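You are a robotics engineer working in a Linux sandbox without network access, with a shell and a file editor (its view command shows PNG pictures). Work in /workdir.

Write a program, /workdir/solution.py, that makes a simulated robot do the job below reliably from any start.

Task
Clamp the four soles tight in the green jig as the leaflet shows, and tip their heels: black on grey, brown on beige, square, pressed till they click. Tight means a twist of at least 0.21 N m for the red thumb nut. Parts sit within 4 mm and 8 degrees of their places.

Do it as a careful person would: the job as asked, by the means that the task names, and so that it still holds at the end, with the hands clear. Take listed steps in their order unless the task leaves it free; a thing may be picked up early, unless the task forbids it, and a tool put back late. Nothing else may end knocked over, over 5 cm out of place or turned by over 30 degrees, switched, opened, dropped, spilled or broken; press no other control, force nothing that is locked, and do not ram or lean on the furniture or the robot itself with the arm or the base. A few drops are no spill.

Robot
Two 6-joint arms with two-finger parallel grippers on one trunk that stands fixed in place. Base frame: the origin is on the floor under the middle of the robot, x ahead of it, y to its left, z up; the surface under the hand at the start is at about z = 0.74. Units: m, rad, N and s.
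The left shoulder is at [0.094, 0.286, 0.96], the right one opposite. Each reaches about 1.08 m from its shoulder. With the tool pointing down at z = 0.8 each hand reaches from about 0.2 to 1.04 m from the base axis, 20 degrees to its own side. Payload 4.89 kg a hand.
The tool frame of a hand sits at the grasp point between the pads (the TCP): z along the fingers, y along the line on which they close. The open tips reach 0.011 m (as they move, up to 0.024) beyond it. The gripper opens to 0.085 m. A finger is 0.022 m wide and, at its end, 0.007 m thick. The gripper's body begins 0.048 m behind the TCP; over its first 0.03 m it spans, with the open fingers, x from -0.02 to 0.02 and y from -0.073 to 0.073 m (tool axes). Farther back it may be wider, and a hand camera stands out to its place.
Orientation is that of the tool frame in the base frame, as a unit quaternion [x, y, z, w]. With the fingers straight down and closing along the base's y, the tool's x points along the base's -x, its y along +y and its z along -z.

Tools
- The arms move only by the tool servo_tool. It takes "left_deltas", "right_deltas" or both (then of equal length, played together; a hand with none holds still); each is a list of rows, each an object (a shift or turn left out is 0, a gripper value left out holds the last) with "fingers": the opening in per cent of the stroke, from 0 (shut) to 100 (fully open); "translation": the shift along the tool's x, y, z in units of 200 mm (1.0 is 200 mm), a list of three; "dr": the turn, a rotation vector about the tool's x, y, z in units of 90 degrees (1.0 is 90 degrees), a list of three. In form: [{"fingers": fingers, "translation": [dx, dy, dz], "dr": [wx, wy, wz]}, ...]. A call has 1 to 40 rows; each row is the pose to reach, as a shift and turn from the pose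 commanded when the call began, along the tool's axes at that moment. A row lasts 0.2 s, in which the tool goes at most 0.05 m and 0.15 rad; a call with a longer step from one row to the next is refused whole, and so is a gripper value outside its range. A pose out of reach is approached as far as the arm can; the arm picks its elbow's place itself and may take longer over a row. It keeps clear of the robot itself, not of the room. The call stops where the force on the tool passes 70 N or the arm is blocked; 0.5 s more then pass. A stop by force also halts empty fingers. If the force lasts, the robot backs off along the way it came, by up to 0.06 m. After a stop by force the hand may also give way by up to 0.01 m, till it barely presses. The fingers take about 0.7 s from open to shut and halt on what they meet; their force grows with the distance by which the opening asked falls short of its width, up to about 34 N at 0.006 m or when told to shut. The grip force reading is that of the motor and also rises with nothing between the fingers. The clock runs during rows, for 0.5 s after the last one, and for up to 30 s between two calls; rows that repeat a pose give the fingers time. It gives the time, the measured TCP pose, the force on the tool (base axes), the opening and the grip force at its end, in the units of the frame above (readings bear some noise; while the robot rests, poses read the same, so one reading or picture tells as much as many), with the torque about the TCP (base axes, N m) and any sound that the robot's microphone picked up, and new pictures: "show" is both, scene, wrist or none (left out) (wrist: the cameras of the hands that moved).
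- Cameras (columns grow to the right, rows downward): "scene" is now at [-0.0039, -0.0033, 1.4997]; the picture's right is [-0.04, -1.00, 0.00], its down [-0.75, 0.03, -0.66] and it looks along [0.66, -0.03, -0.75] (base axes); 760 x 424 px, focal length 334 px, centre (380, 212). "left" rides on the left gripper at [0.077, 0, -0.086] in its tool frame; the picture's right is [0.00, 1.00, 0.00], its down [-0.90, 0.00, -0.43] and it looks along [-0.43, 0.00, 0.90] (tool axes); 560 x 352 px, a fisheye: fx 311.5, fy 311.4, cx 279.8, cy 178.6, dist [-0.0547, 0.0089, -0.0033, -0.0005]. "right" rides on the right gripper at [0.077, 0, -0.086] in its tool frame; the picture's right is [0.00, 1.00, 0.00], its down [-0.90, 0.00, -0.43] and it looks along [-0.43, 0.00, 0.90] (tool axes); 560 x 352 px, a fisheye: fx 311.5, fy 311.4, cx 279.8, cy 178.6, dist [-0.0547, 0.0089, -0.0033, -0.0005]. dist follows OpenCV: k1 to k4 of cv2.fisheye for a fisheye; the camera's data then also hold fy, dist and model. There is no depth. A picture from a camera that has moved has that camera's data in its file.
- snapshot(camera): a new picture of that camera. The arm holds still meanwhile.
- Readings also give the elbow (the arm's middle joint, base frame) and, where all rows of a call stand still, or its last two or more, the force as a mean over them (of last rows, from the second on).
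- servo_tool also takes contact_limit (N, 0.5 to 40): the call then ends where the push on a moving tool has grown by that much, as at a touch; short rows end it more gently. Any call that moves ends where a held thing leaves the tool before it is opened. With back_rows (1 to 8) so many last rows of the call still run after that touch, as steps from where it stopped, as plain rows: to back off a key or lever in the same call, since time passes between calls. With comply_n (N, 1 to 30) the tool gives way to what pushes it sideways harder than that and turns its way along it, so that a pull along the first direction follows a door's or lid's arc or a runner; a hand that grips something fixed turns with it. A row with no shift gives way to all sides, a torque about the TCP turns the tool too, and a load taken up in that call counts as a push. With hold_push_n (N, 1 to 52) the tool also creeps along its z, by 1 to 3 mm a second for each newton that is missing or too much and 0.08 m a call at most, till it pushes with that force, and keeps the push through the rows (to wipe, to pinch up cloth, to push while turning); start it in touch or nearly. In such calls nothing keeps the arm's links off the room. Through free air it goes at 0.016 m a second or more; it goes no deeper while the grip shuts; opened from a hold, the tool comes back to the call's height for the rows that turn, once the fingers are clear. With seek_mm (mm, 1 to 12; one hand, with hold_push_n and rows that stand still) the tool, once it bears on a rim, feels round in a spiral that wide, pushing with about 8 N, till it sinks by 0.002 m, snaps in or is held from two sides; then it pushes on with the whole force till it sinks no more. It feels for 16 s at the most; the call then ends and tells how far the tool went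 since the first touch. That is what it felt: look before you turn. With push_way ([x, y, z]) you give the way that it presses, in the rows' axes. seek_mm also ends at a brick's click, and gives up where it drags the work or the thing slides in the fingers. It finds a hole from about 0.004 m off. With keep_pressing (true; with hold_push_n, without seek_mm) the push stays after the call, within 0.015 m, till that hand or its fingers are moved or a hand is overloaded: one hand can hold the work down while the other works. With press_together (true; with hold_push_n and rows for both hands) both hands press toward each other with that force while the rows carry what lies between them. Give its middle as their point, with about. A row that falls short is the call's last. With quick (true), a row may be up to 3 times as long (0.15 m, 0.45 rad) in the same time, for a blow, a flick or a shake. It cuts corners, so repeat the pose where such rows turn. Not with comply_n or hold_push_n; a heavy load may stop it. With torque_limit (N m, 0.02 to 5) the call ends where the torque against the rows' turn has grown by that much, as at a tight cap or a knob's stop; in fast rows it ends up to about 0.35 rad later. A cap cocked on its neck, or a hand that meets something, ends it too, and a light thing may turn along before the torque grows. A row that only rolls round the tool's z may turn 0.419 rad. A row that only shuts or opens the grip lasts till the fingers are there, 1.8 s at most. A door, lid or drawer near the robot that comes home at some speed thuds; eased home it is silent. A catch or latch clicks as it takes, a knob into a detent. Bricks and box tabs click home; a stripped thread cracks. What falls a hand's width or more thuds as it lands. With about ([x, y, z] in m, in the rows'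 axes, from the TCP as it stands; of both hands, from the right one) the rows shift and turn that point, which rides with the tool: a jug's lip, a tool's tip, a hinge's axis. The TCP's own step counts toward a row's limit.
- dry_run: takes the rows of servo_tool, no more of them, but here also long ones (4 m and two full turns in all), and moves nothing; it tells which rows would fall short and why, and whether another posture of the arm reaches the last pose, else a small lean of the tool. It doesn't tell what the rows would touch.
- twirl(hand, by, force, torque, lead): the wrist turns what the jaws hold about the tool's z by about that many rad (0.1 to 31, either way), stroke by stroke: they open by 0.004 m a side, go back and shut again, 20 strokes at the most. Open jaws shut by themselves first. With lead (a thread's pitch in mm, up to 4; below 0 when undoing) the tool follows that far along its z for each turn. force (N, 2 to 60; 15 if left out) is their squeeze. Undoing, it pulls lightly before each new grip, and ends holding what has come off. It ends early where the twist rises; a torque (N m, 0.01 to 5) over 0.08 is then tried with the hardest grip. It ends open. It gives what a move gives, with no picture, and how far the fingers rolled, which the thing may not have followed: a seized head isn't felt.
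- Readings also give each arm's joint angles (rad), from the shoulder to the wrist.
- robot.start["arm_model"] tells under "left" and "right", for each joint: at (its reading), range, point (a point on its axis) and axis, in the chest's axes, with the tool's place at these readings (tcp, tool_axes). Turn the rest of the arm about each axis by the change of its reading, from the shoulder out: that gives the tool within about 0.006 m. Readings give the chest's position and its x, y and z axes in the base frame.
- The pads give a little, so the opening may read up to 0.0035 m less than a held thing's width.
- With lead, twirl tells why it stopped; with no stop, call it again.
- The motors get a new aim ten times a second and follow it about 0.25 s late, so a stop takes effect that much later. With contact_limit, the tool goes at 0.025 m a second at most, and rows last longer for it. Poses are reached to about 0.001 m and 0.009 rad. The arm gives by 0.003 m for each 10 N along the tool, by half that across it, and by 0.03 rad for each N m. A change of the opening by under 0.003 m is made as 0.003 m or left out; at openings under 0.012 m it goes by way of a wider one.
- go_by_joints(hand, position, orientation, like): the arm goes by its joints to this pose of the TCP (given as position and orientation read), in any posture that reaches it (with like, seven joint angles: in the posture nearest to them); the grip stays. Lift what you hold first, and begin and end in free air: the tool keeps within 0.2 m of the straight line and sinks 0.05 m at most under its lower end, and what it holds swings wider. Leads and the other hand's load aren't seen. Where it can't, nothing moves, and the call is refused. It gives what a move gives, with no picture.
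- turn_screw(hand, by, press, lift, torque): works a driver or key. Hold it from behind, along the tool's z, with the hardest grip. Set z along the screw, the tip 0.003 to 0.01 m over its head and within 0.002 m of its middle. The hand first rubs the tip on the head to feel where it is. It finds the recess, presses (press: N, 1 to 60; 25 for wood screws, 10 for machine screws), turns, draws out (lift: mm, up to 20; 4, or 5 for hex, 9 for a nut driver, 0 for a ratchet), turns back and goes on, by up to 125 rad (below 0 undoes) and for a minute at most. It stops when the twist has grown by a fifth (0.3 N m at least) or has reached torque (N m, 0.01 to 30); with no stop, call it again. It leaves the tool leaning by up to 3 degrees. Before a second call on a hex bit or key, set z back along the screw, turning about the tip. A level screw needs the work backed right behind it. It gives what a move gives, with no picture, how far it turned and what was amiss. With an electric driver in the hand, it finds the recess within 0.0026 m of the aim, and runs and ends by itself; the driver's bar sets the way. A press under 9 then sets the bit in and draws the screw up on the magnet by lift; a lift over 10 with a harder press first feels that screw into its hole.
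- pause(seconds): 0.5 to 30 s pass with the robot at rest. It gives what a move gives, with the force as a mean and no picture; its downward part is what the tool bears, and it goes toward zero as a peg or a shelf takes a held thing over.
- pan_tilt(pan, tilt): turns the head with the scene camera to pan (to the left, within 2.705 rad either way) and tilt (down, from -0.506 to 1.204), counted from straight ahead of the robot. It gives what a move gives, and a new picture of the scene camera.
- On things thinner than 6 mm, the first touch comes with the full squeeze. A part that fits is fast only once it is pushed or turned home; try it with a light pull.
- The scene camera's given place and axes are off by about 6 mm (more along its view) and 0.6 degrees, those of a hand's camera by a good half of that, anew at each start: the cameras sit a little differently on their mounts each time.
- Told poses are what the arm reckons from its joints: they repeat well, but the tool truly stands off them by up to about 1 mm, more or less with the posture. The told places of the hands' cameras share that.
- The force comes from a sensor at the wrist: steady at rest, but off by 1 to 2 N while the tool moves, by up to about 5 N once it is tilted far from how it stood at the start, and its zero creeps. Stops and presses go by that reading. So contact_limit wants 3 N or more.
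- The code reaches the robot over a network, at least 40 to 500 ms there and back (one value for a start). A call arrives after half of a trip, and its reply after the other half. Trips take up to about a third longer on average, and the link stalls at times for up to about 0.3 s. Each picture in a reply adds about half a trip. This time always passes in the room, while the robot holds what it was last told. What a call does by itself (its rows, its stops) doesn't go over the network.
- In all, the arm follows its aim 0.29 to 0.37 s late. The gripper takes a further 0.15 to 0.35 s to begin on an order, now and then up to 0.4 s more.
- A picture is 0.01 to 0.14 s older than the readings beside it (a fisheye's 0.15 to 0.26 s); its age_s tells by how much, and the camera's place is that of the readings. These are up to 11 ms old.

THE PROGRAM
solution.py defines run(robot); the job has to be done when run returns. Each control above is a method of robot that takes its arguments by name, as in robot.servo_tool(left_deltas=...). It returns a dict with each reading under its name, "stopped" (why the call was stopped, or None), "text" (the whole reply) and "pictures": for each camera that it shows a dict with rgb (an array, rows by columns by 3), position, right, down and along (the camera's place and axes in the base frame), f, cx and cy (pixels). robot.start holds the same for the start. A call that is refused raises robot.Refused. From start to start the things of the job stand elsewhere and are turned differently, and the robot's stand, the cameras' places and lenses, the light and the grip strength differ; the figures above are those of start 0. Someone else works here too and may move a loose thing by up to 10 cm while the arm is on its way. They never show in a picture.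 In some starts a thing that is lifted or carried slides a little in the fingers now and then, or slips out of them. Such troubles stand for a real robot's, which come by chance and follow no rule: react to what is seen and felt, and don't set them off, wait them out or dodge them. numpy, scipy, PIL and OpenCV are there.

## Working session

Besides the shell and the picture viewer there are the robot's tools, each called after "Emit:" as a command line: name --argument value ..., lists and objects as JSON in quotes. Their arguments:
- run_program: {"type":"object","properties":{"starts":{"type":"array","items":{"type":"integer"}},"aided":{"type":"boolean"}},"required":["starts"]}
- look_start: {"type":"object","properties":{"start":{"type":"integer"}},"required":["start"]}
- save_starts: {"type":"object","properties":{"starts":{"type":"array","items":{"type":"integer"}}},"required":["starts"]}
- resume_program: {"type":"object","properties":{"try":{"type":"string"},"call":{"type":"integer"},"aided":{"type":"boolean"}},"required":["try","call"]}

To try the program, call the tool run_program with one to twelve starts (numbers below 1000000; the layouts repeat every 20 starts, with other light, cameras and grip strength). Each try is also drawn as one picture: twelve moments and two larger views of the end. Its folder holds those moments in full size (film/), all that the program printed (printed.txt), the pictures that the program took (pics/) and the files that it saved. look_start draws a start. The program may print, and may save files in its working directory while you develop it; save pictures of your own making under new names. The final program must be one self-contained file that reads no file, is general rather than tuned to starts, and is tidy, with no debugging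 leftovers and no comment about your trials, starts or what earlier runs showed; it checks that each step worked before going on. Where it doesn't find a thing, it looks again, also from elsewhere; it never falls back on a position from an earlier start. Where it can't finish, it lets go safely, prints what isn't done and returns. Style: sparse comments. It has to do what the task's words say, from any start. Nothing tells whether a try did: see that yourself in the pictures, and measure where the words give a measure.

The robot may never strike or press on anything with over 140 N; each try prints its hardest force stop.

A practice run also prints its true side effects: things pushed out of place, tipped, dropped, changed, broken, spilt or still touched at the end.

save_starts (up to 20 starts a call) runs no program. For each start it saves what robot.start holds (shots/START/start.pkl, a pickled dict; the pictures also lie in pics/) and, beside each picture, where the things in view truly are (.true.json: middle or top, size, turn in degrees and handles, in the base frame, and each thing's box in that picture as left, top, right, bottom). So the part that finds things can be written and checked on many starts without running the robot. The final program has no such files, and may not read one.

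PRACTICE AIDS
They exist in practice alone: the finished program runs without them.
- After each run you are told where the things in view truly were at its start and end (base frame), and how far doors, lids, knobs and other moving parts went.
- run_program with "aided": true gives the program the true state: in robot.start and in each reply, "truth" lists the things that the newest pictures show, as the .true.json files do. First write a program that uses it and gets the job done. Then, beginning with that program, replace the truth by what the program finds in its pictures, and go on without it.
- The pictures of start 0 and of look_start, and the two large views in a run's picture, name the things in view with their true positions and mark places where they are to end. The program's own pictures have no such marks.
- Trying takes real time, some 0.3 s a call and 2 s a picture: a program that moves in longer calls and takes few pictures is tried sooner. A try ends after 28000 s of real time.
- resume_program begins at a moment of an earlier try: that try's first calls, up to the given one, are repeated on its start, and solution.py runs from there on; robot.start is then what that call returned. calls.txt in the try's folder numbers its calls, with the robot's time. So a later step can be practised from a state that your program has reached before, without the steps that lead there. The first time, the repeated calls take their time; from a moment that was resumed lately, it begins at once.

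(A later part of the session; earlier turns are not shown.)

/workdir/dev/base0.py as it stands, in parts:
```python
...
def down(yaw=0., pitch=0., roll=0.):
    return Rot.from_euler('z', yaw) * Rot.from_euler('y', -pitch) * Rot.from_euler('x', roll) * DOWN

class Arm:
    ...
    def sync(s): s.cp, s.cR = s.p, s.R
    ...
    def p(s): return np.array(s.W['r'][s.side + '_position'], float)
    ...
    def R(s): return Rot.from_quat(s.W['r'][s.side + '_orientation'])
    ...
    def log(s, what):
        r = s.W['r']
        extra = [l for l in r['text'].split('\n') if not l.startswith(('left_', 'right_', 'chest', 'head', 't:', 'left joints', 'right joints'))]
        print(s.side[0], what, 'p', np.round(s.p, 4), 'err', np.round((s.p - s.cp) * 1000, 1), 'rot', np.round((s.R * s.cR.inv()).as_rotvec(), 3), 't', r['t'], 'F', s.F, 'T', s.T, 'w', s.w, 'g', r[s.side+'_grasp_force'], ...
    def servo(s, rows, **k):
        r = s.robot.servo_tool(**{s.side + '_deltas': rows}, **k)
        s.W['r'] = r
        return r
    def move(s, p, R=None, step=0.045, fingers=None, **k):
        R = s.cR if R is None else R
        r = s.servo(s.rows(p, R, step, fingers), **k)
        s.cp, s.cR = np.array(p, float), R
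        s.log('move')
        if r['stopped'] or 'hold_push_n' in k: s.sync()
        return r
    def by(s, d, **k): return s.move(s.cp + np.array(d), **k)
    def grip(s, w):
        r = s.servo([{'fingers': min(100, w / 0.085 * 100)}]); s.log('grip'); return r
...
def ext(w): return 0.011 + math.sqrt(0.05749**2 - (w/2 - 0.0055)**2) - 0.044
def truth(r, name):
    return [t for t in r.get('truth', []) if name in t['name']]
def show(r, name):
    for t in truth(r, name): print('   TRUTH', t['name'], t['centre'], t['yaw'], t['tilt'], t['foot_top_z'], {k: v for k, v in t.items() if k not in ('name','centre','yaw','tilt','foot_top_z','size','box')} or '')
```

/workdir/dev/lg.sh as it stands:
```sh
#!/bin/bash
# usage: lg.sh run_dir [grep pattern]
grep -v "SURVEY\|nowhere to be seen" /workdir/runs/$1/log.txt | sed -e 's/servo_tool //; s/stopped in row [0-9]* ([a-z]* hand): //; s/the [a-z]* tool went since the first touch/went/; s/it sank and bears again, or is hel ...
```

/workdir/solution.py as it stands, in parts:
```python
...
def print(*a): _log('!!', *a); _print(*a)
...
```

View /workdir/runs/030_start500/film.png

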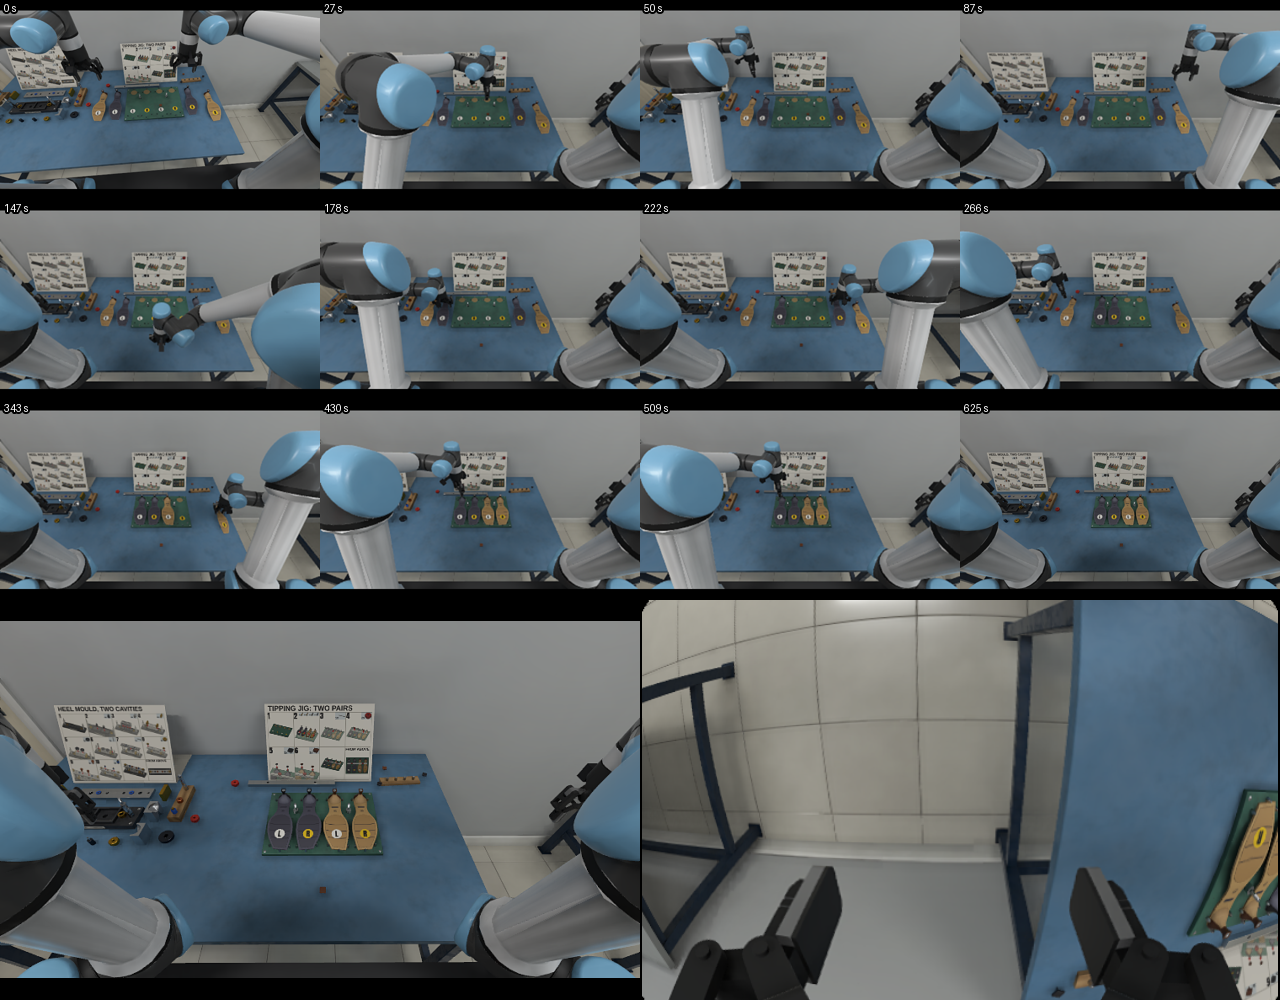

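```bash
cd /workdir && cat dev/base0.py | head -80; sed -n '145,156p' runs/030_start500/calls.txt | cut -c1-200; ls dev; dev/lg.sh 030_start505 | grep -n -B8 -A8 "70 N\|passed\|over 70" | cut -c1-200 | head -60
```

```text
import math, pickle, json
import numpy as np, cv2
np.set_printoptions(suppress=True, linewidth=200)
from scipy.spatial.transform import Rotation as Rot, Slerp

DOWN = Rot.from_quat([0, 1, 0, 0])
def down(yaw=0., pitch=0., roll=0.):
    return Rot.from_euler('z', yaw) * Rot.from_euler('y', -pitch) * Rot.from_euler('x', roll) * DOWN

class Arm:
    def __init__(s, robot, side, W):
        s.robot, s.side, s.W = robot, side, W
        s.sync()
    def sync(s): s.cp, s.cR = s.p, s.R
    @property
    def p(s): return np.array(s.W['r'][s.side + '_position'], float)
    @property
    def R(s): return Rot.from_quat(s.W['r'][s.side + '_orientation'])
    @property
    def F(s): return np.array(s.W['r'][s.side + '_contact_force'], float)
    @property
    def T(s): return np.array(s.W['r'][s.side + '_wrist_torque'], float)
    @property
    def w(s): return s.W['r'][s.side + '_gripper_width']
    def rows(s, p, R, step=0.045, fingers=None):
        p0, R0 = s.cp, s.cR
        d = R0.inv().apply(np.asarray(p) - p0); w = (R0.inv() * R).as_rotvec()
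        n = max(1, math.ceil(np.linalg.norm(d) / step), math.ceil(np.linalg.norm(w) / 0.14))
        out = []
        for i in range(1, n + 1):
            r = {'translation': (d * i / n / 0.2).tolist(), 'dr': (w * i / n / (math.pi / 2)).tolist()}
            if fingers is not None: r['fingers'] = fingers
            out.append(r)
        return out
    def log(s, what):
        r = s.W['r']
        extra = [l for l in r['text'].split('\n') if not l.startswith(('left_', 'right_', 'chest', 'head', 't:', 'left joints', 'right joints'))]
        print(s.side[0], what, 'p', np.round(s.p, 4), 'err', np.round((s.p - s.cp) * 1000, 1), 'rot', np.round((s.R * s.cR.inv()).as_rotvec(), 3), 't', r['t'], 'F', s.F, 'T', s.T, 'w', s.w, 'g', r[s.side+'_grasp_force'], (r["stopped"] or "")[:70], [e for e in extra if e != r["stopped"]] or "")
    def servo(s, rows, **k):
        r = s.robot.servo_tool(**{s.side + '_deltas': rows}, **k)
        s.W['r'] = r
        return r
    def move(s, p, R=None, step=0.045, fingers=None, **k):
        R = s.cR if R is None else R
        r = s.servo(s.rows(p, R, step, fingers), **k)
        s.cp, s.cR = np.array(p, float), R
        s.log('move')
        if r['stopped'] or 'hold_push_n' in k: s.sync()
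        return r
    def by(s, d, **k): return s.move(s.cp + np.array(d), **k)
    def grip(s, w):
        r = s.servo([{'fingers': min(100, w / 0.085 * 100)}]); s.log('grip'); return r
    def snap(s, name):
        r = s.robot.snapshot(camera=s.side)
        pickle.dump({'r': r, 'p': s.p, 'q': s.R.as_quat(), 'w': s.w}, open(name + '.pkl', 'wb'))
        return r
def ext(w): return 0.011 + math.sqrt(0.05749**2 - (w/2 - 0.0055)**2) - 0.044
def truth(r, name):
    return [t for t in r.get('truth', []) if name in t['name']]
def show(r, name):
    for t in truth(r, name): print('   TRUTH', t['name'], t['centre'], t['yaw'], t['tilt'], t['foot_top_z'], {k: v for k, v in t.items() if k not in ('name','centre','yaw','tilt','foot_top_z','size','box')} or '')
145 512.4 s servo_tool
146 515.4 s servo_tool
147 519.1 s servo_tool
148 522.2 s servo_tool
149 526.0 s servo_tool
150 530.5 s servo_tool
151 534.3 s servo_tool
152 539.1 s servo_tool
153 543.0 s servo_tool
154 546.8 s servo_tool
155 550.7 s servo_tool
156 555.0 s servo_tool
base0.py
build.sh
cal.py
calib.pkl
cam0.py
col0.py
crops.py
data.py
dmont.py
drop_poses.pkl
drops.py
ed.py
ev1.py
ev2.py
ev3.py
ev4.py
exp_build.py
exp_ch.py
exp_data.py
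exp_debug.py
exp_drop.py
exp_hand.py
exp_nut.py
exp_pts.py
exp_slip.py
exp_stop.py
exp_survey.py
exp_tip.py
lg.sh
lib.py
meas.py
merged.py
mont.py
odd.py
off.json
show.py
sv.py
sv_400.pkl
sv_401.pkl
sv_402.pkl
sv_403.pkl
sv_404.pkl
sv_405.pkl
sv_406.pkl
sv_407.pkl
sv_408.pkl
sv_409.pkl
sv_410.pkl
sv_411.pkl
sv_412.pkl
sv_413.pkl
sv_414.pkl
sv_415.pkl
sv_416.pkl
sv_417.pkl
sv_418.pkl
sv_419.pkl
svl.py
t.py
t_cand.py
t_ik.py
t_like.py
t_sil.py
t_tab.py
t_tone.py
tdrop.py
tleaf.py
tplan.py
tsurv.py
103-[261 1126s] held w 0.0181 off [0.3 0.1 -0.4]
104-[266 1136s] hover off [-0.3 -0.3 14.2] w 0.0181 
105-[267 1140s] {'cl': 3} left [0.7236 0.2417 0.8281] F [0.4, -0.8, 0.4] w 0.0181 touch
106-[268 1142s] {'cl': 6} left [0.7236 0.2416 0.8271] F [0.1, -0.5, 1.0] w 0.0181 touch
107-[272 1151s] saw black tip q0.69 [0.7236 0.2416 0.808] yaw 89 tilt 6.2 moved 0.6 seat [-0.2 -0.8 6.9] -0.3 
108-[272 1151s] PRESS black tip [0.7236 0.2416 0.808] cpu 76
109-[276 1159s] {'cl': 3} left [0.7238 0.2422 0.8351] F [0.0, -0.3, 0.9] w 0.0 touch
110-[277 1162s] {'push': 20} left [0.7236 0.2419 0.8306] F [-2.1, 0.3, 19.6] w 0.0 
111:[278 1163s] {'push': 30} left [0.7238 0.2419 0.8265] F [-0.7, 0.0, 1.3] w 0.0 heard: snap|stops so far: 1, the hardest at 70 N|the force on the tool passed its limit at 70 N (the readings ar
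112:[279 1165s] {} left [0.7238 0.242 0.8965] F [0.0, -0.8, -0.6] w 0.0 stops so far: 1, the hardest at 70 N
113:[280 1167s] {} left [0.7237 0.2421 0.8834] F [0.3, -0.3, 0.0] w 0.0853 stops so far: 1, the hardest at 70 N
114:[281 1171s] {} left [0.7237 0.242 0.8834] F [0.2, -0.8, 0.6] w 0.0853 stops so far: 1, the hardest at 70 N
115-[281 1171s] saw black tip q0.78 [0.7234 0.2417 0.8009] yaw 92 tilt 13.7 moved 7.2 seat [-0.5 -0.7 -0.2] 2.6 
116-[281 1171s] PUT black tip [0.8336 -0.154 0.7537] cpu 77
117:[282 1178s] {} left [0.4193 0.5998 0.9985] F [0.7, -0.5, 0.1] w 0.0853 stops so far: 1, the hardest at 70 N
118:[283 1184s] {} right [0.6375 0.1477 0.921] F [0.3, 0.6, 0.8] w 0.0853 stops so far: 1, the hardest at 70 N
119:[284 1187s] {} right [0.6376 0.1478 0.9211] F [0.4, 0.3, 0.5] w 0.0853 stops so far: 1, the hardest at 70 N
120-[284 1187s] saw right grey sole q0.99 [0.6194 0.148 0.7514] yaw 0 tilt 0.5 moved 0.2 seat [0.9 0.4 -0.6] 0.3 
121:[285 1194s] {} right [0.8473 -0.1672 0.8258] F [1.4, 0.0, 0.6] w 0.0853 stops so far: 1, the hardest at 70 N
122:[286 1197s] {} right [0.8342 -0.1545 0.8287] F [0.8, 0.4, 0.2] w 0.0853 stops so far: 1, the hardest at 70 N
123-[286 1197s] saw black tip q0.84 [0.8335 -0.1539 0.7542] yaw -10 tilt 0.0 moved 0.6 
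124-[286 1197s] take right [0.8335 -0.1539 0.7776] [-0.17 0. -0.] 0.028 -> [0.7243 0.1485 0.8294] [0.01 0.01 0.] 0.028 True
125:[287 1201s] {} right [0.8338 -0.1545 0.8007] F [0.6, 0.4, 0.6] w 0.0275 stops so far: 1, the hardest at 70 N
126:[288 1202s] {} right [0.8335 -0.1534 0.8019] F [0.5, 0.4, 0.3] w 0.0275 stops so far: 1, the hardest at 70 N
127:[289 1205s] {'cl': 5} right [0.8338 -0.1536 0.777] F [0.5, 0.8, 1.1] w 0.0275 stops so far: 1, the hardest at 70 N
128:[290 1206s] {} right [0.8337 -0.1535 0.7772] F [0.6, 0.7, 1.0] w 0.0181 stops so far: 1, the hardest at 70 N
129-[290 1206s] held w 0.0181 off [0.2 0.4 -0.4]
130:[291 1208s] {} right [0.8334 -0.1534 0.8481] F [0.1, 0.6, 0.1] w 0.0181 stops so far: 1, the hardest at 70 N
131:[292 1213s] {} right [0.7252 0.1482 0.842] F [0.7, 0.2, 0.8] w 0.0181 stops so far: 1, the hardest at 70 N
132:[293 1214s] {} right [0.7254 0.1479 0.8429] F [0.4, -0.2, 0.5] w 0.0181 stops so far: 1, the hardest at 70 N
133:[294 1215s] {} right [0.7242 0.149 0.844] F [0.5, -0.1, 0.4] w 0.0181 stops so far: 1, the hardest at 70 N
134:[295 1216s] {} right [0.7244 0.1479 0.8431] F [0.6, 0.2, 0.7] w 0.0181 stops so far: 1, the hardest at 70 N
135-[295 1216s] hover off [-0.1 -0.5 14.1] w 0.0181 
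136:[296 1220s] {'cl': 3} right [0.7242 0.1483 0.8315] F [0.5, 1.2, 1.3] w 0.0181 stops so far: 1, the hardest at 70 N|touch
137:[297 1222s] {'cl': 6} right [0.7241 0.1485 0.829] F [1.1, 0.8, 1.4] w 0.0181 stops so far: 1, the hardest at 70 N|touch
138:[298 1224s] {} right [0.7241 0.1485 0.829] F [0.7, 0.6, 1.0] w 0.0281 stops so far: 1, the hardest at 70 N
139:[299 1225s] {} right [0.7243 0.1486 0.8596] F [0.2, 0.7, 0.3] w 0.0281 stops so far: 1, the hardest at 70 N
140:[300 1227s] {} right [0.7243 0.1484 0.8827] F [0.5, 0.5, 0.2] w 0.0853 stops so far: 1, the hardest at 70 N
141:[301 1231s] {} right [0.7245 0.1482 0.8823] F [1.1, 0.5, 0.3] w 0.0853 stops so far: 1, the hardest at 70 N
142-[301 1231s] saw black tip q0.84 [0.7242 0.1485 0.8065] yaw 1 tilt 0.0 moved 0.6 seat [-0.3 -0.1 6.] 0.9 
143-[301 1231s] PRESS black tip [0.7242 0.1485 0.8065] cpu 82
144:[302 1237s] {} right [0.4184 -0.5994 1.] F [0.4, 0.5, 0.5] w 0.0853 stops so far: 1, the hardest at 70 N
145:[303 1242s] {} left [0.7235 0.1481 0.845] F [0.1, -0.8, -0.4] w 0.0 stops so far: 1, the hardest at 70 N
146:[304 1243s] {} left [0.7235 0.1482 0.8451] F [0.3, -0.7, -0.2] w 0.0 stops so far: 1, the hardest at 70 N
147:[305 1245s] {} left [0.7246 0.1485 0.8449] F [-0.4, -0.7, -0.4] w 0.0 stops so far: 1, the hardest at 70 N
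148:[306 1247s] {'cl': 3} left [0.7244 0.1483 0.8328] F [0.7, -0.1, 0.7] w 0.0 stops so far: 1, the hardest at 70 N|touch
149:[307 1250s] {'push': 20} left [0.7244 0.1479 0.8264] F [-5.6, -1.8, 20.2] w 0.0 heard: snap|stops so far: 1, the hardest at 70 N
150:[308 1252s] {} left [0.7245 0.1482 0.8864] F [0.1, -0.9, -0.4] w 0.0 stops so far: 1, the hardest at 70 N
151:[309 1254s] {} left [0.7243 0.1492 0.8827] F [0.5, -0.1, -0.5] w 0.0853 stops so far: 1, the hardest at 70 N
152:[310 1258s] {} left [0.7243 0.149 0.8827] F [0.2, -0.6, 0.0] w 0.0853 stops so far: 1, the hardest at 70 N
153-[310 1258s] saw black tip q0.76 [0.7242 0.1482 0.8009] yaw 2 tilt 13.2 moved 5.6 seat [-0.4 -0.4 0.4] 1.9 
154-[310 1258s] PUT brown tip [0.3572 0.1 0.7525] cpu 83
155:[311 1265s] {} left [0.6352 0.0542 0.9232] F [-0.1, -0.2, -0.2] w 0.0853 stops so far: 1, the hardest at 70 N
156:[312 1269s] {} left [0.6353 0.0542 0.9233] F [0.4, -0.4, 0.0] w 0.0853 stops so far: 1, the hardest at 70 N
157-[312 1269s] saw left beige sole q0.93 [0.6177 0.0531 0.7519] yaw 0 tilt 0.5 moved 0.3 seat [-0.8 0.5 -0.1] 0.4 
158:[313 1273s] {} left [0.3483 0.1175 0.826] F [0.8, -0.9, -0.3] w 0.0853 stops so far: 1, the hardest at 70 N
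159:[314 1276s] {} left [0.3671 0.0854 0.8264] F [0.3, -0.1, -0.2] w 0.0853 stops so far: 1, the hardest at 70 N
160-[314 1276s] saw brown tip q0.77 [0.3572 0.1 0.7485] yaw -15 tilt 87.7 moved 4.0 
161-[314 1276s] take left [0.3645 0.0858 0.7669] [-0.97 -1.1 0.09] 0.028 -> [0.705 0.0537 0.8231] [0.01 0.44 -0.] 0.028 True
162:[315 1285s] {} left [0.3646 0.0878 0.7911] F [0.0, 1.1, -1.4] w 0.0284 stops so far: 1, the hardest at 70 N
```

```bash
cd /workdir && for s in 503 504 505 506 507 509; do echo "== $s"; dev/lg.sh 030_start$s | grep -B7 -A3 '!! Trying' | cut -c1-200; done
```

```text
== 503
[120 443s] {'push': 10, 'seek_mm': 3} right [0.6595 -0.0509 0.79] F [0.6, 10.7, 3.4] w 0.024 went: [0.0012, -0.0004, -0.001]
[121 445s] {'cl': 5} right [0.6593 -0.0509 0.79] F [-0.2, 0.9, -2.4] w 0.024 touch
[125 456s] saw clamp bar q0.95 [0.6593 -0.0513 0.7723] yaw 90 tilt 0.3 moved 0.9 seat [-0.8 -1.7 -0.7] 0.0 
[125 456s] PUT red nut [0.8292 0.2287 0.7524] cpu 54
[128 474s] saw red nut q0.83 [0.8289 0.2291 0.7526] yaw -26 tilt 0.0 moved 0.5 
[128 474s] take left [0.8289 0.2291 0.7679] [0. 0. 0.] 0.044 -> [0.657 0.0451 0.8151] [-0.07 0. -0.] 0.044 True
[134 487s] shut on 0.0 [0.8288 0.2292 0.7681]
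[135 489s] !! Trying to put the red nut in its place: the red nut wasn't caught.
[135 489s] PUT red nut [0.8289 0.2291 0.7526] cpu 56
[138 498s] saw red nut q-0.00 [0.8381 0.2363 0.7602] yaw 46 tilt 56.0 moved 13.9 
[138 498s] SEEK red nut [0.8289 0.2291 0.7526]
--
[159 571s] PUT red nut [0.9489 0.24 0.7562] cpu 60
[161 582s] saw red nut q0.77 [0.9511 0.239 0.7526] yaw 4 tilt 0.0 moved 4.3 
[161 582s] take left [0.9499 0.2397 0.7693] [-0.52 0.15 0.] 0.044 -> [0.6559 -0.1448 0.8165] [-0.07 0.15 0.] 0.044 True
[167 596s] held w 0.0296 off [-0. 0.3 0.1]
[169 601s] {} left [0.6962 0.2355 0.8418] F [0.6, 0.1, -0.8] w 0.0 the held thing left the tool
[170 603s] SEEK red nut [0.6975 0.2348 0.825]
[174 619s] found [0.5742 0.3065 0.7462] tilt 180
[174 619s] !! Trying to put the red nut in its place: the red nut slipped out.
[174 619s] PUT left grey sole [0.6187 0.0929 0.7517] cpu 66
[176 628s] saw left grey sole q0.94 [0.6187 0.0932 0.7519] yaw 0 tilt 0.3 moved 0.4 seat [0.5 0.6 -0.1] 0.2 
[176 628s] PUT right grey sole [0.6191 -0.0024 0.7517] cpu 67
== 504
[42 188s] held w 0.0179 off [-0.3 0.2 0.5]
[46 200s] hover off [0.2 0.2 11.7] w 0.0179 
[47 203s] {'cl': 3} right [0.456 -0.1 0.7793] F [0.4, 0.1, 0.6] w 0.0179 touch
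[49 206s] PUT left grey sole [0.6582 0.3148 0.74] cpu 58
[52 220s] saw left grey sole q0.99 [0.6585 0.3147 0.7399] yaw -6 tilt 0.1 moved 0.3 
[52 220s] take left [0.6875 0.3134 0.7666] [-0.1 0. 0.] 0.078 -> [0.7477 0.1942 0.7786] [0. -0. -0.] 0.06 True
[56 229s] shut on 0.0 [0.6877 0.3129 0.768]
[57 231s] !! Trying to put the left grey sole in its place: the left grey sole wasn't caught.
[57 231s] PUT left grey sole [0.6585 0.3147 0.7399] cpu 60
[60 240s] saw left grey sole q0.00 [0.6585 0.3147 0.7399] yaw -6 tilt 0.1 moved 0.0 
[60 240s] SEEK left grey sole [0.6585 0.3147 0.7399]
== 505
[30 142s] held w 0.0181 off [0. 0.4 -0.3]
[32 147s] hover off [-0.1 -0.1 12.3] w 0.0181 
[33 150s] {'cl': 3} right [0.3572 0.0001 0.773] F [0.4, 0.7, 0.9] w 0.0181 touch
[35 153s] PUT_ASIDE brown tip [0.7036 0.0122 0.7673] cpu 42
[38 168s] saw brown tip q0.92 [0.7037 0.0119 0.7662] yaw -38 tilt 0.0 moved 1.2 
[38 168s] take left [0.7037 0.0119 0.7881] [0.91 0. 0.] 0.028 -> [0.3572 0.1 0.7761] [0. 0. 0.] 0.028 False
[43 178s] shut on 0.0 [0.7039 0.0117 0.7883]
[44 180s] !! Trying to move the brown tip aside: the brown tip wasn't caught.
[44 180s] PUT_ASIDE brown tip [0.7037 0.0119 0.7662] cpu 45
[47 190s] saw brown tip q0.00 [0.7105 0.0223 0.755] yaw 64 tilt 35.4 moved 16.7 
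[47 190s] SEEK brown tip [0.7037 0.0119 0.7662]
== 506
[22 92s] PUT_ASIDE black tip [0.7135 -0.0728 0.7662] cpu 55
[24 129s] saw black tip q0.75 [0.7135 -0.0732 0.7662] yaw 77 tilt 0.0 moved 0.4 
[24 129s] take right [0.7135 -0.0732 0.7851] [1.34 0. 0.] 0.028 -> [0.4072 -0. 0.7731] [0. 0. 0.] 0.028 False
[30 140s] held w 0.0181 off [-0.2 -0.4 -0.1]
[31 142s] {} right [0.7132 -0.0737 0.8326] F [0.3, 0.0, -0.3] w 0.0 the held thing left the tool
[32 143s] SEEK black tip [0.7133 -0.0732 0.8138]
[36 158s] found [0.7129 -0.0728 0.7662] tilt 0
[36 158s] !! Trying to move the black tip aside: the black tip slipped out.
[36 158s] PUT_ASIDE black tip [0.7129 -0.0728 0.7662] cpu 57
[38 166s] saw black tip q0.76 [0.7129 -0.0731 0.7662] yaw -13 tilt 0.0 moved 0.4 
[38 166s] take right [0.7129 -0.0731 0.7851] [1.35 0. 0.] 0.028 -> [0.4072 -0. 0.7731] [0. 0. 0.] 0.028 False
--
[82 271s] PUT right grey sole [0.6682 -0.262 0.7399] cpu 62
[85 284s] saw right grey sole q0.98 [0.6685 -0.2617 0.74] yaw -1 tilt 0.1 moved 0.4 
[85 284s] take right [0.6975 -0.2638 0.7666] [-0.02 -0. 0.] 0.078 -> [0.6973 0.0457 0.7786] [-0. 0. -0.] 0.06 True
[91 297s] held w 0.0384 off [-0.8 -0.3 2.1]
[93 300s] {} right [0.5772 -0.2642 0.8112] F [-0.2, 0.3, 0.2] w 0.0283 the held thing left the tool
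[94 301s] SEEK right grey sole [0.549 -0.262 0.7825]
[98 315s] found [0.5681 -0.2681 0.7398] tilt 0
[98 315s] !! Trying to put the right grey sole in its place: the right grey sole slipped out.
[98 315s] PUT right grey sole [0.5681 -0.2681 0.7398] cpu 64
[100 326s] saw right grey sole q0.98 [0.568 -0.2679 0.74] yaw -5 tilt 0.1 moved 0.3 
[100 326s] take right [0.5967 -0.2723 0.7665] [-0.09 0. 0.] 0.078 -> [0.6973 0.0457 0.7786] [-0. 0. -0.] 0.06 True
== 507
[32 141s] PUT_ASIDE black tip [0.7917 -0.2493 0.753] cpu 43
[34 152s] saw black tip q0.76 [0.7916 -0.2493 0.7542] yaw 26 tilt 0.0 moved 1.2 
[34 152s] take right [0.7917 -0.2496 0.779] [-1.11 -0.15 0.] 0.028 -> [0.3573 -0.1003 0.779] [-1.05 -0.15 0.] 0.028 False
[40 164s] held w 0.018 off [-0.4 -0.3 0.2]
[42 168s] {} right [0.56 -0.1694 0.8163] F [0.2, -0.3, 0.7] w 0.0 the held thing left the tool
[43 169s] SEEK black tip [0.5598 -0.1691 0.7913]
[47 183s] found [0.595 -0.1383 0.761] tilt 56
[47 183s] !! Trying to move the black tip aside: the black tip slipped out.
[47 183s] PUT_ASIDE black tip [0.595 -0.1383 0.761] cpu 54
[49 199s] saw black tip q0.64 [0.595 -0.1383 0.7618] yaw -12 tilt 54.2 moved 0.8 
[49 199s] take right [0.5986 -0.1389 0.783] [-0.21 -0.5 -0.01] 0.028 -> [0.3421 -0.1 0.7695] [0. 0.45 0.] 0.028 False
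--
[149 458s] PUT red nut [0.8299 0.3003 0.7526] cpu 69
[152 474s] saw red nut q0.85 [0.8299 0.3004 0.7526] yaw -21 tilt 0.0 moved 0.1 
[152 474s] take left [0.8299 0.3004 0.7679] [0. 0. 0.] 0.044 -> [0.6572 0.0454 0.8151] [-0.16 0. 0.] 0.044 True
[158 484s] held w 0.0288 off [-0. -0.5 0.2]
[159 486s] {} left [0.8297 0.2997 0.8371] F [-0.6, 0.1, 0.5] w 0.0 the held thing left the tool
[160 487s] SEEK red nut [0.8297 0.2997 0.8216]
[164 500s] found [0.8839 0.3111 0.7462] tilt 180
[164 500s] !! Trying to put the red nut in its place: the red nut slipped out.
[164 500s] PUT left grey sole [0.6181 0.0933 0.752] cpu 72
[166 507s] saw left grey sole q0.92 [0.6187 0.0928 0.7519] yaw 0 tilt 0.4 moved 0.8 seat [0.4 0. -0.1] 0.3 
[166 507s] PUT red nut [0.8839 0.3111 0.7462] cpu 72
== 509
[62 230s] hover off [0.2 -0.2 25.7] w 0.0364 
[63 234s] {'cl': 5} left [0.6471 0.0949 0.7802] F [0.1, -0.3, 0.6] w 0.0364 touch
[68 245s] saw left grey sole q0.99 [0.6191 0.0935 0.752] yaw 1 tilt 0.2 moved 1.0 seat [0.6 0. 0.] 0.5 
[68 245s] PUT right grey sole [0.599 -0.3177 0.7393] cpu 56
[71 258s] saw right grey sole q0.99 [0.599 -0.3177 0.7398] yaw -7 tilt 0.1 moved 0.6 
[71 258s] take right [0.6276 -0.3226 0.7664] [-0.12 -0. -0.] 0.078 -> [0.6473 -0.0034 0.7786] [-0. 0. 0.] 0.06 True
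[74 265s] {'cl': 5} right [0.6271 -0.3224 0.7706] F [-1.0, -0.2, 2.1] w 0.0784 touch
[74 265s] !! Trying to put the right grey sole in its place: the fingers met something above the right grey sole.
[74 265s] PUT right grey sole [0.599 -0.3177 0.7398] cpu 57
[77 274s] saw right grey sole q0.00 [0.599 -0.3177 0.7398] yaw -7 tilt 0.1 moved 0.0 
[77 274s] SEEK right grey sole [0.599 -0.3177 0.7398]
```

```bash
cd /workdir && cat dev/base0.py > solution.py && cat >> solution.py <<'EOF'

def run(robot):
    W = {'r': robot.start}
    a = Arm(robot, 'left', W)
    print(a.p, a.R.as_quat())
    a.move([a.p[0], a.p[1], 0.93])
    a.move([0.8169, 0.1218, 0.86], down(math.pi / 2), fingers=0)
    r = a.servo([{}], show='both'); show(r, 'clamp bar')
    for force, dx in ((6, -0.012), (12, -0.012), (20, 0.012), (12, -0.03)):
        t = truth(r, 'clamp bar')[0]['centre']
        a.move([t[0], t[1], 0.754 + ext(0) + 0.008])
        a.by([0, 0, -0.014], step=0.002, contact_limit=3)
        a.servo([{}] * 4, hold_push_n=force); a.sync(); a.log('push')
        a.by([dx, 0, 0], step=0.002, hold_push_n=force)
        a.by([0, 0, 0.08])
        r = a.servo([{}], show='both'); show(r, 'clamp bar')
EOF
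```

```text
(no output)
```

Emit:
resume_program --try "030_start500" --call 151 --aided true

```text
start 500: the program crashed; ended at 542 s after 3 calls; force stops 0; side effects: none; picture: runs/031_start500/film.png
truly, at the start (base frame, m): left grey sandal sole middle [0.618, 0.263, 0.763], turned -178.0 degrees; right grey sandal sole middle [0.618, -0.263, 0.763], turned 179.0 degrees; left beige sandal sole middle [0.618, 0.369, 0.763], turned 179.0 degrees; right beige sandal sole middle [0.561, -0.402, 0.763], turned 180.0 degrees; clamp bar middle [0.792, 0.123, 0.747], turned 90.0 degrees; red thumb nut middle [0.814, 0.35, 0.749], turned -23.0 degrees; red thumb nut middle [0.628, 0.453, 0.749], turned 167.0 degrees; black peg tip middle [0.806, -0.231, 0.748], turned 64.0 degrees; black peg tip middle [0.862, -0.427, 0.748], turned -114.0 degrees; brown peg tip middle [0.904, -0.268, 0.748], turned -102.0 degrees; brown peg tip middle [0.571, -0.046, 0.76], turned 11.0 degrees; seat core middle [0.55, 0.525, 0.748], turned -90.0 degrees; water coupling middle [0.645, 0.525, 0.772], turned 90.0 degrees
truly, at the end (base frame, m): 
[0.8161 0.122  0.8934] [ 0.60111813  0.79915705 -0.00200039  0.0010002 ]
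l move p [0.8161 0.1221 0.9301] err [0.  0.1 0.1] rot [0. 0. 0.] t 535.6 F [-0.2  0.2 -0.1] T [-0.04 -0.04 -0.02] w 0.0848 g 0.1  
l move p [0.8169 0.1218 0.8606] err [0.  0.  0.6] rot [0.001 0.001 0.001] t 540.7 F [-0.1  0.1  0.1] T [-0.01 -0.03 -0.01] w 0.0 g 28.7  
Traceback (most recent call last):
  File "solution.py", line 71, in run
    t = truth(r, 'clamp bar')[0]['centre']
        ~~~~~~~~~~~~~~~~~~~~~^^^
IndexError: list index out of range
```

```bash
cd /workdir && cat dev/base0.py > solution.py && cat >> solution.py <<'EOF'

def run(robot):
    W = {'r': robot.start}
    a = Arm(robot, 'left', W)
    a.move([a.p[0], a.p[1], 0.93])
    def look():
        a.move([0.8, 0.1218, 0.87], down(math.pi / 2), fingers=100)
        a.servo([{}, {}], show='wrist')
        a.grip(0)
    look()
    x = 0.8169
    for force, dx in ((6, -0.008), (12, -0.008), (20, -0.008)):
        a.move([x, 0.1218, 0.754 + ext(0) + 0.008])
        a.by([0, 0, -0.014], step=0.002, contact_limit=3)
        a.servo([{}] * 4, hold_push_n=force); a.sync(); a.log('push')
        a.by([dx, 0, 0], step=0.001, hold_push_n=force)
        x += dx / 2
        a.by([0, 0, 0.08])
        look()
EOF
```

```text
(no output)
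```

Emit:
resume_program --try "030_start500" --call 151

```text
start 500: the program ran to its end; ended at 588 s after 28 calls; force stops 0; side effects: none; picture: runs/032_start500/film.png
truly, at the start (base frame, m): left grey sandal sole middle [0.618, 0.263, 0.763], turned -178.0 degrees; right grey sandal sole middle [0.618, -0.263, 0.763], turned 179.0 degrees; left beige sandal sole middle [0.618, 0.369, 0.763], turned 179.0 degrees; right beige sandal sole middle [0.561, -0.402, 0.763], turned 180.0 degrees; clamp bar middle [0.792, 0.123, 0.747], turned 90.0 degrees; red thumb nut middle [0.814, 0.35, 0.749], turned -23.0 degrees; red thumb nut middle [0.628, 0.453, 0.749], turned 167.0 degrees; black peg tip middle [0.806, -0.231, 0.748], turned 64.0 degrees; black peg tip middle [0.862, -0.427, 0.748], turned -114.0 degrees; brown peg tip middle [0.904, -0.268, 0.748], turned -102.0 degrees; brown peg tip middle [0.571, -0.046, 0.76], turned 11.0 degrees; seat core middle [0.55, 0.525, 0.748], turned -90.0 degrees; water coupling middle [0.645, 0.525, 0.772], turned 90.0 degrees
truly, at the end (base frame, m): left grey sandal sole middle [0.619, 0.143, 0.775], turned -180.0 degrees; right grey sandal sole middle [0.619, 0.046, 0.775], turned 180.0 degrees; left beige sandal sole middle [0.618, -0.046, 0.775], turned -180.0 degrees; right beige sandal sole middle [0.618, -0.144, 0.775], turned 180.0 degrees; clamp bar middle [0.798, 0.122, 0.747], turned 89.0 degrees; red thumb nut middle [0.814, 0.35, 0.749], turned -23.0 degrees; black peg tip middle [0.862, -0.427, 0.748], turned -114.0 degrees; brown peg tip middle [0.357, 0.0, 0.748], turned 0.0 degrees; tipping leaflet middle [0.928, 0.008, 0.873], turned -90.0 degrees
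.8537] err [-1.8 -0.9 -4.4] rot [0.004 0.007 0.   ] t 553.9 F [ 0.4  0.5 -0.6] T [-0.06  0.06 -0.03] w 0.0 g 28.9  
l move p [0.7985 0.1208 0.8663] err [-1.5 -1.  -3.7] rot [0.001 0.004 0.   ] t 555.7 F [ 0.1  0.  -0.5] T [ 0.    0.03 -0.02] w 0.0848 g 0.1  
l grip p [0.7985 0.1208 0.8663] err [-1.5 -1.  -3.7] rot [0.001 0.004 0.   ] t 559.5 F [ 0.1  0.1 -0.8] T [-0.02  0.02 -0.03] w 0.0 g 29.5  
l move p [0.8111 0.1215 0.7828] err [-1.8 -0.3 -3.4] rot [0.003 0.006 0.   ] t 560.9 F [-0.3  0.3 -0.1] T [-0.05 -0.05 -0.01] w 0.0 g 30.0  
l move p [0.8107 0.1215 0.7782] err [-2.2 -0.3  6. ] rot [0.001 0.004 0.   ] t 562.7 F [-0.1 -0.2  0.9] T [ 0.   -0.04 -0.01] w 0.0 g 30.1 stopped in row 5 (left hand): the force on the tool changed by as much 
l push p [0.8107 0.1216 0.7781] err [0. 0. 0.] rot [0. 0. 0.] t 564.4 F [-3.6  1.2 11.9] T [-0.01  0.06 -0.02] w 0.0 g 26.2  
l move p [0.8059 0.1215 0.778 ] err [ 3.2 -0.1 -0.1] rot [ 0.    -0.008  0.001] t 567.2 F [ 5.3  0.6 11.7] T [-0.09 -0.08 -0.02] w 0.0 g 27.4  
l move p [0.8035 0.1215 0.8505] err [-2.4  0.  -7.5] rot [ 0.001  0.01  -0.001] t 568.5 F [-0.4  0.3 -0.7] T [-0.05 -0.07 -0.04] w 0.0 g 30.1  
l move p [0.798  0.1217 0.8632] err [-2.  -0.1 -6.8] rot [0.001 0.013 0.   ] t 570.4 F [ 0.1 -0.3 -0.1] T [ 0.04  0.01 -0.03] w 0.0852 g 0.0  
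l grip p [0.798  0.1217 0.8631] err [-2.  -0.1 -6.9] rot [0.001 0.013 0.   ] t 574.0 F [ 0.1 -0.3 -0.1] T [ 0.04  0.02 -0.03] w 0.0 g 29.7  
l move p [0.8058 0.1215 0.7794] err [-3.1 -0.3 -6.8] rot [0.003 0.014 0.   ] t 575.4 F [ 0.4  0.3 -0.6] T [-0.06  0.04 -0.01] w 0.0 g 30.0  
l move p [0.8057 0.1217 0.7782] err [-3.2 -0.1  6. ] rot [0.001 0.013 0.   ] t 576.7 F [0.4 0.4 0.2] T [-0.07  0.05 -0.01] w 0.0 g 29.9 stopped in row 3 (left hand): the force on the tool changed by as much 
l push p [0.8056 0.1217 0.7781] err [0. 0. 0.] rot [0. 0. 0.] t 578.5 F [-6.2  2.4 20.6] T [-0.02  0.2  -0.02] w 0.0 g 27.4  
l move p [0.8023 0.1217 0.7781] err [4.7 0.  0. ] rot [ 0.    -0.014  0.003] t 581.2 F [ 7.9  1.3 18. ] T [-0.13 -0.13 -0.02] w 0.0 g 27.4  
l move p [0.7995 0.1217 0.8468] err [ -2.8   0.  -11.3] rot [0.001 0.016 0.   ] t 582.5 F [ 0.1  0.1 -0.6] T [-0.01  0.   -0.03] w 0.0 g 29.9  
l move p [0.7969 0.1214 0.859 ] err [ -3.1  -0.4 -11. ] rot [0.001 0.018 0.   ] t 584.3 F [ 0.4  0.1 -0.1] T [-0.02  0.05 -0.03] w 0.0852 g 0.0  
l grip p [0.7969 0.1214 0.859 ] err [ -3.1  -0.4 -11. ] rot [0.001 0.018 0.   ] t 588.0 F [ 0.5  0.2 -0.3] T [-0.03  0.05 -0.03] w 0.0 g 29.7
```

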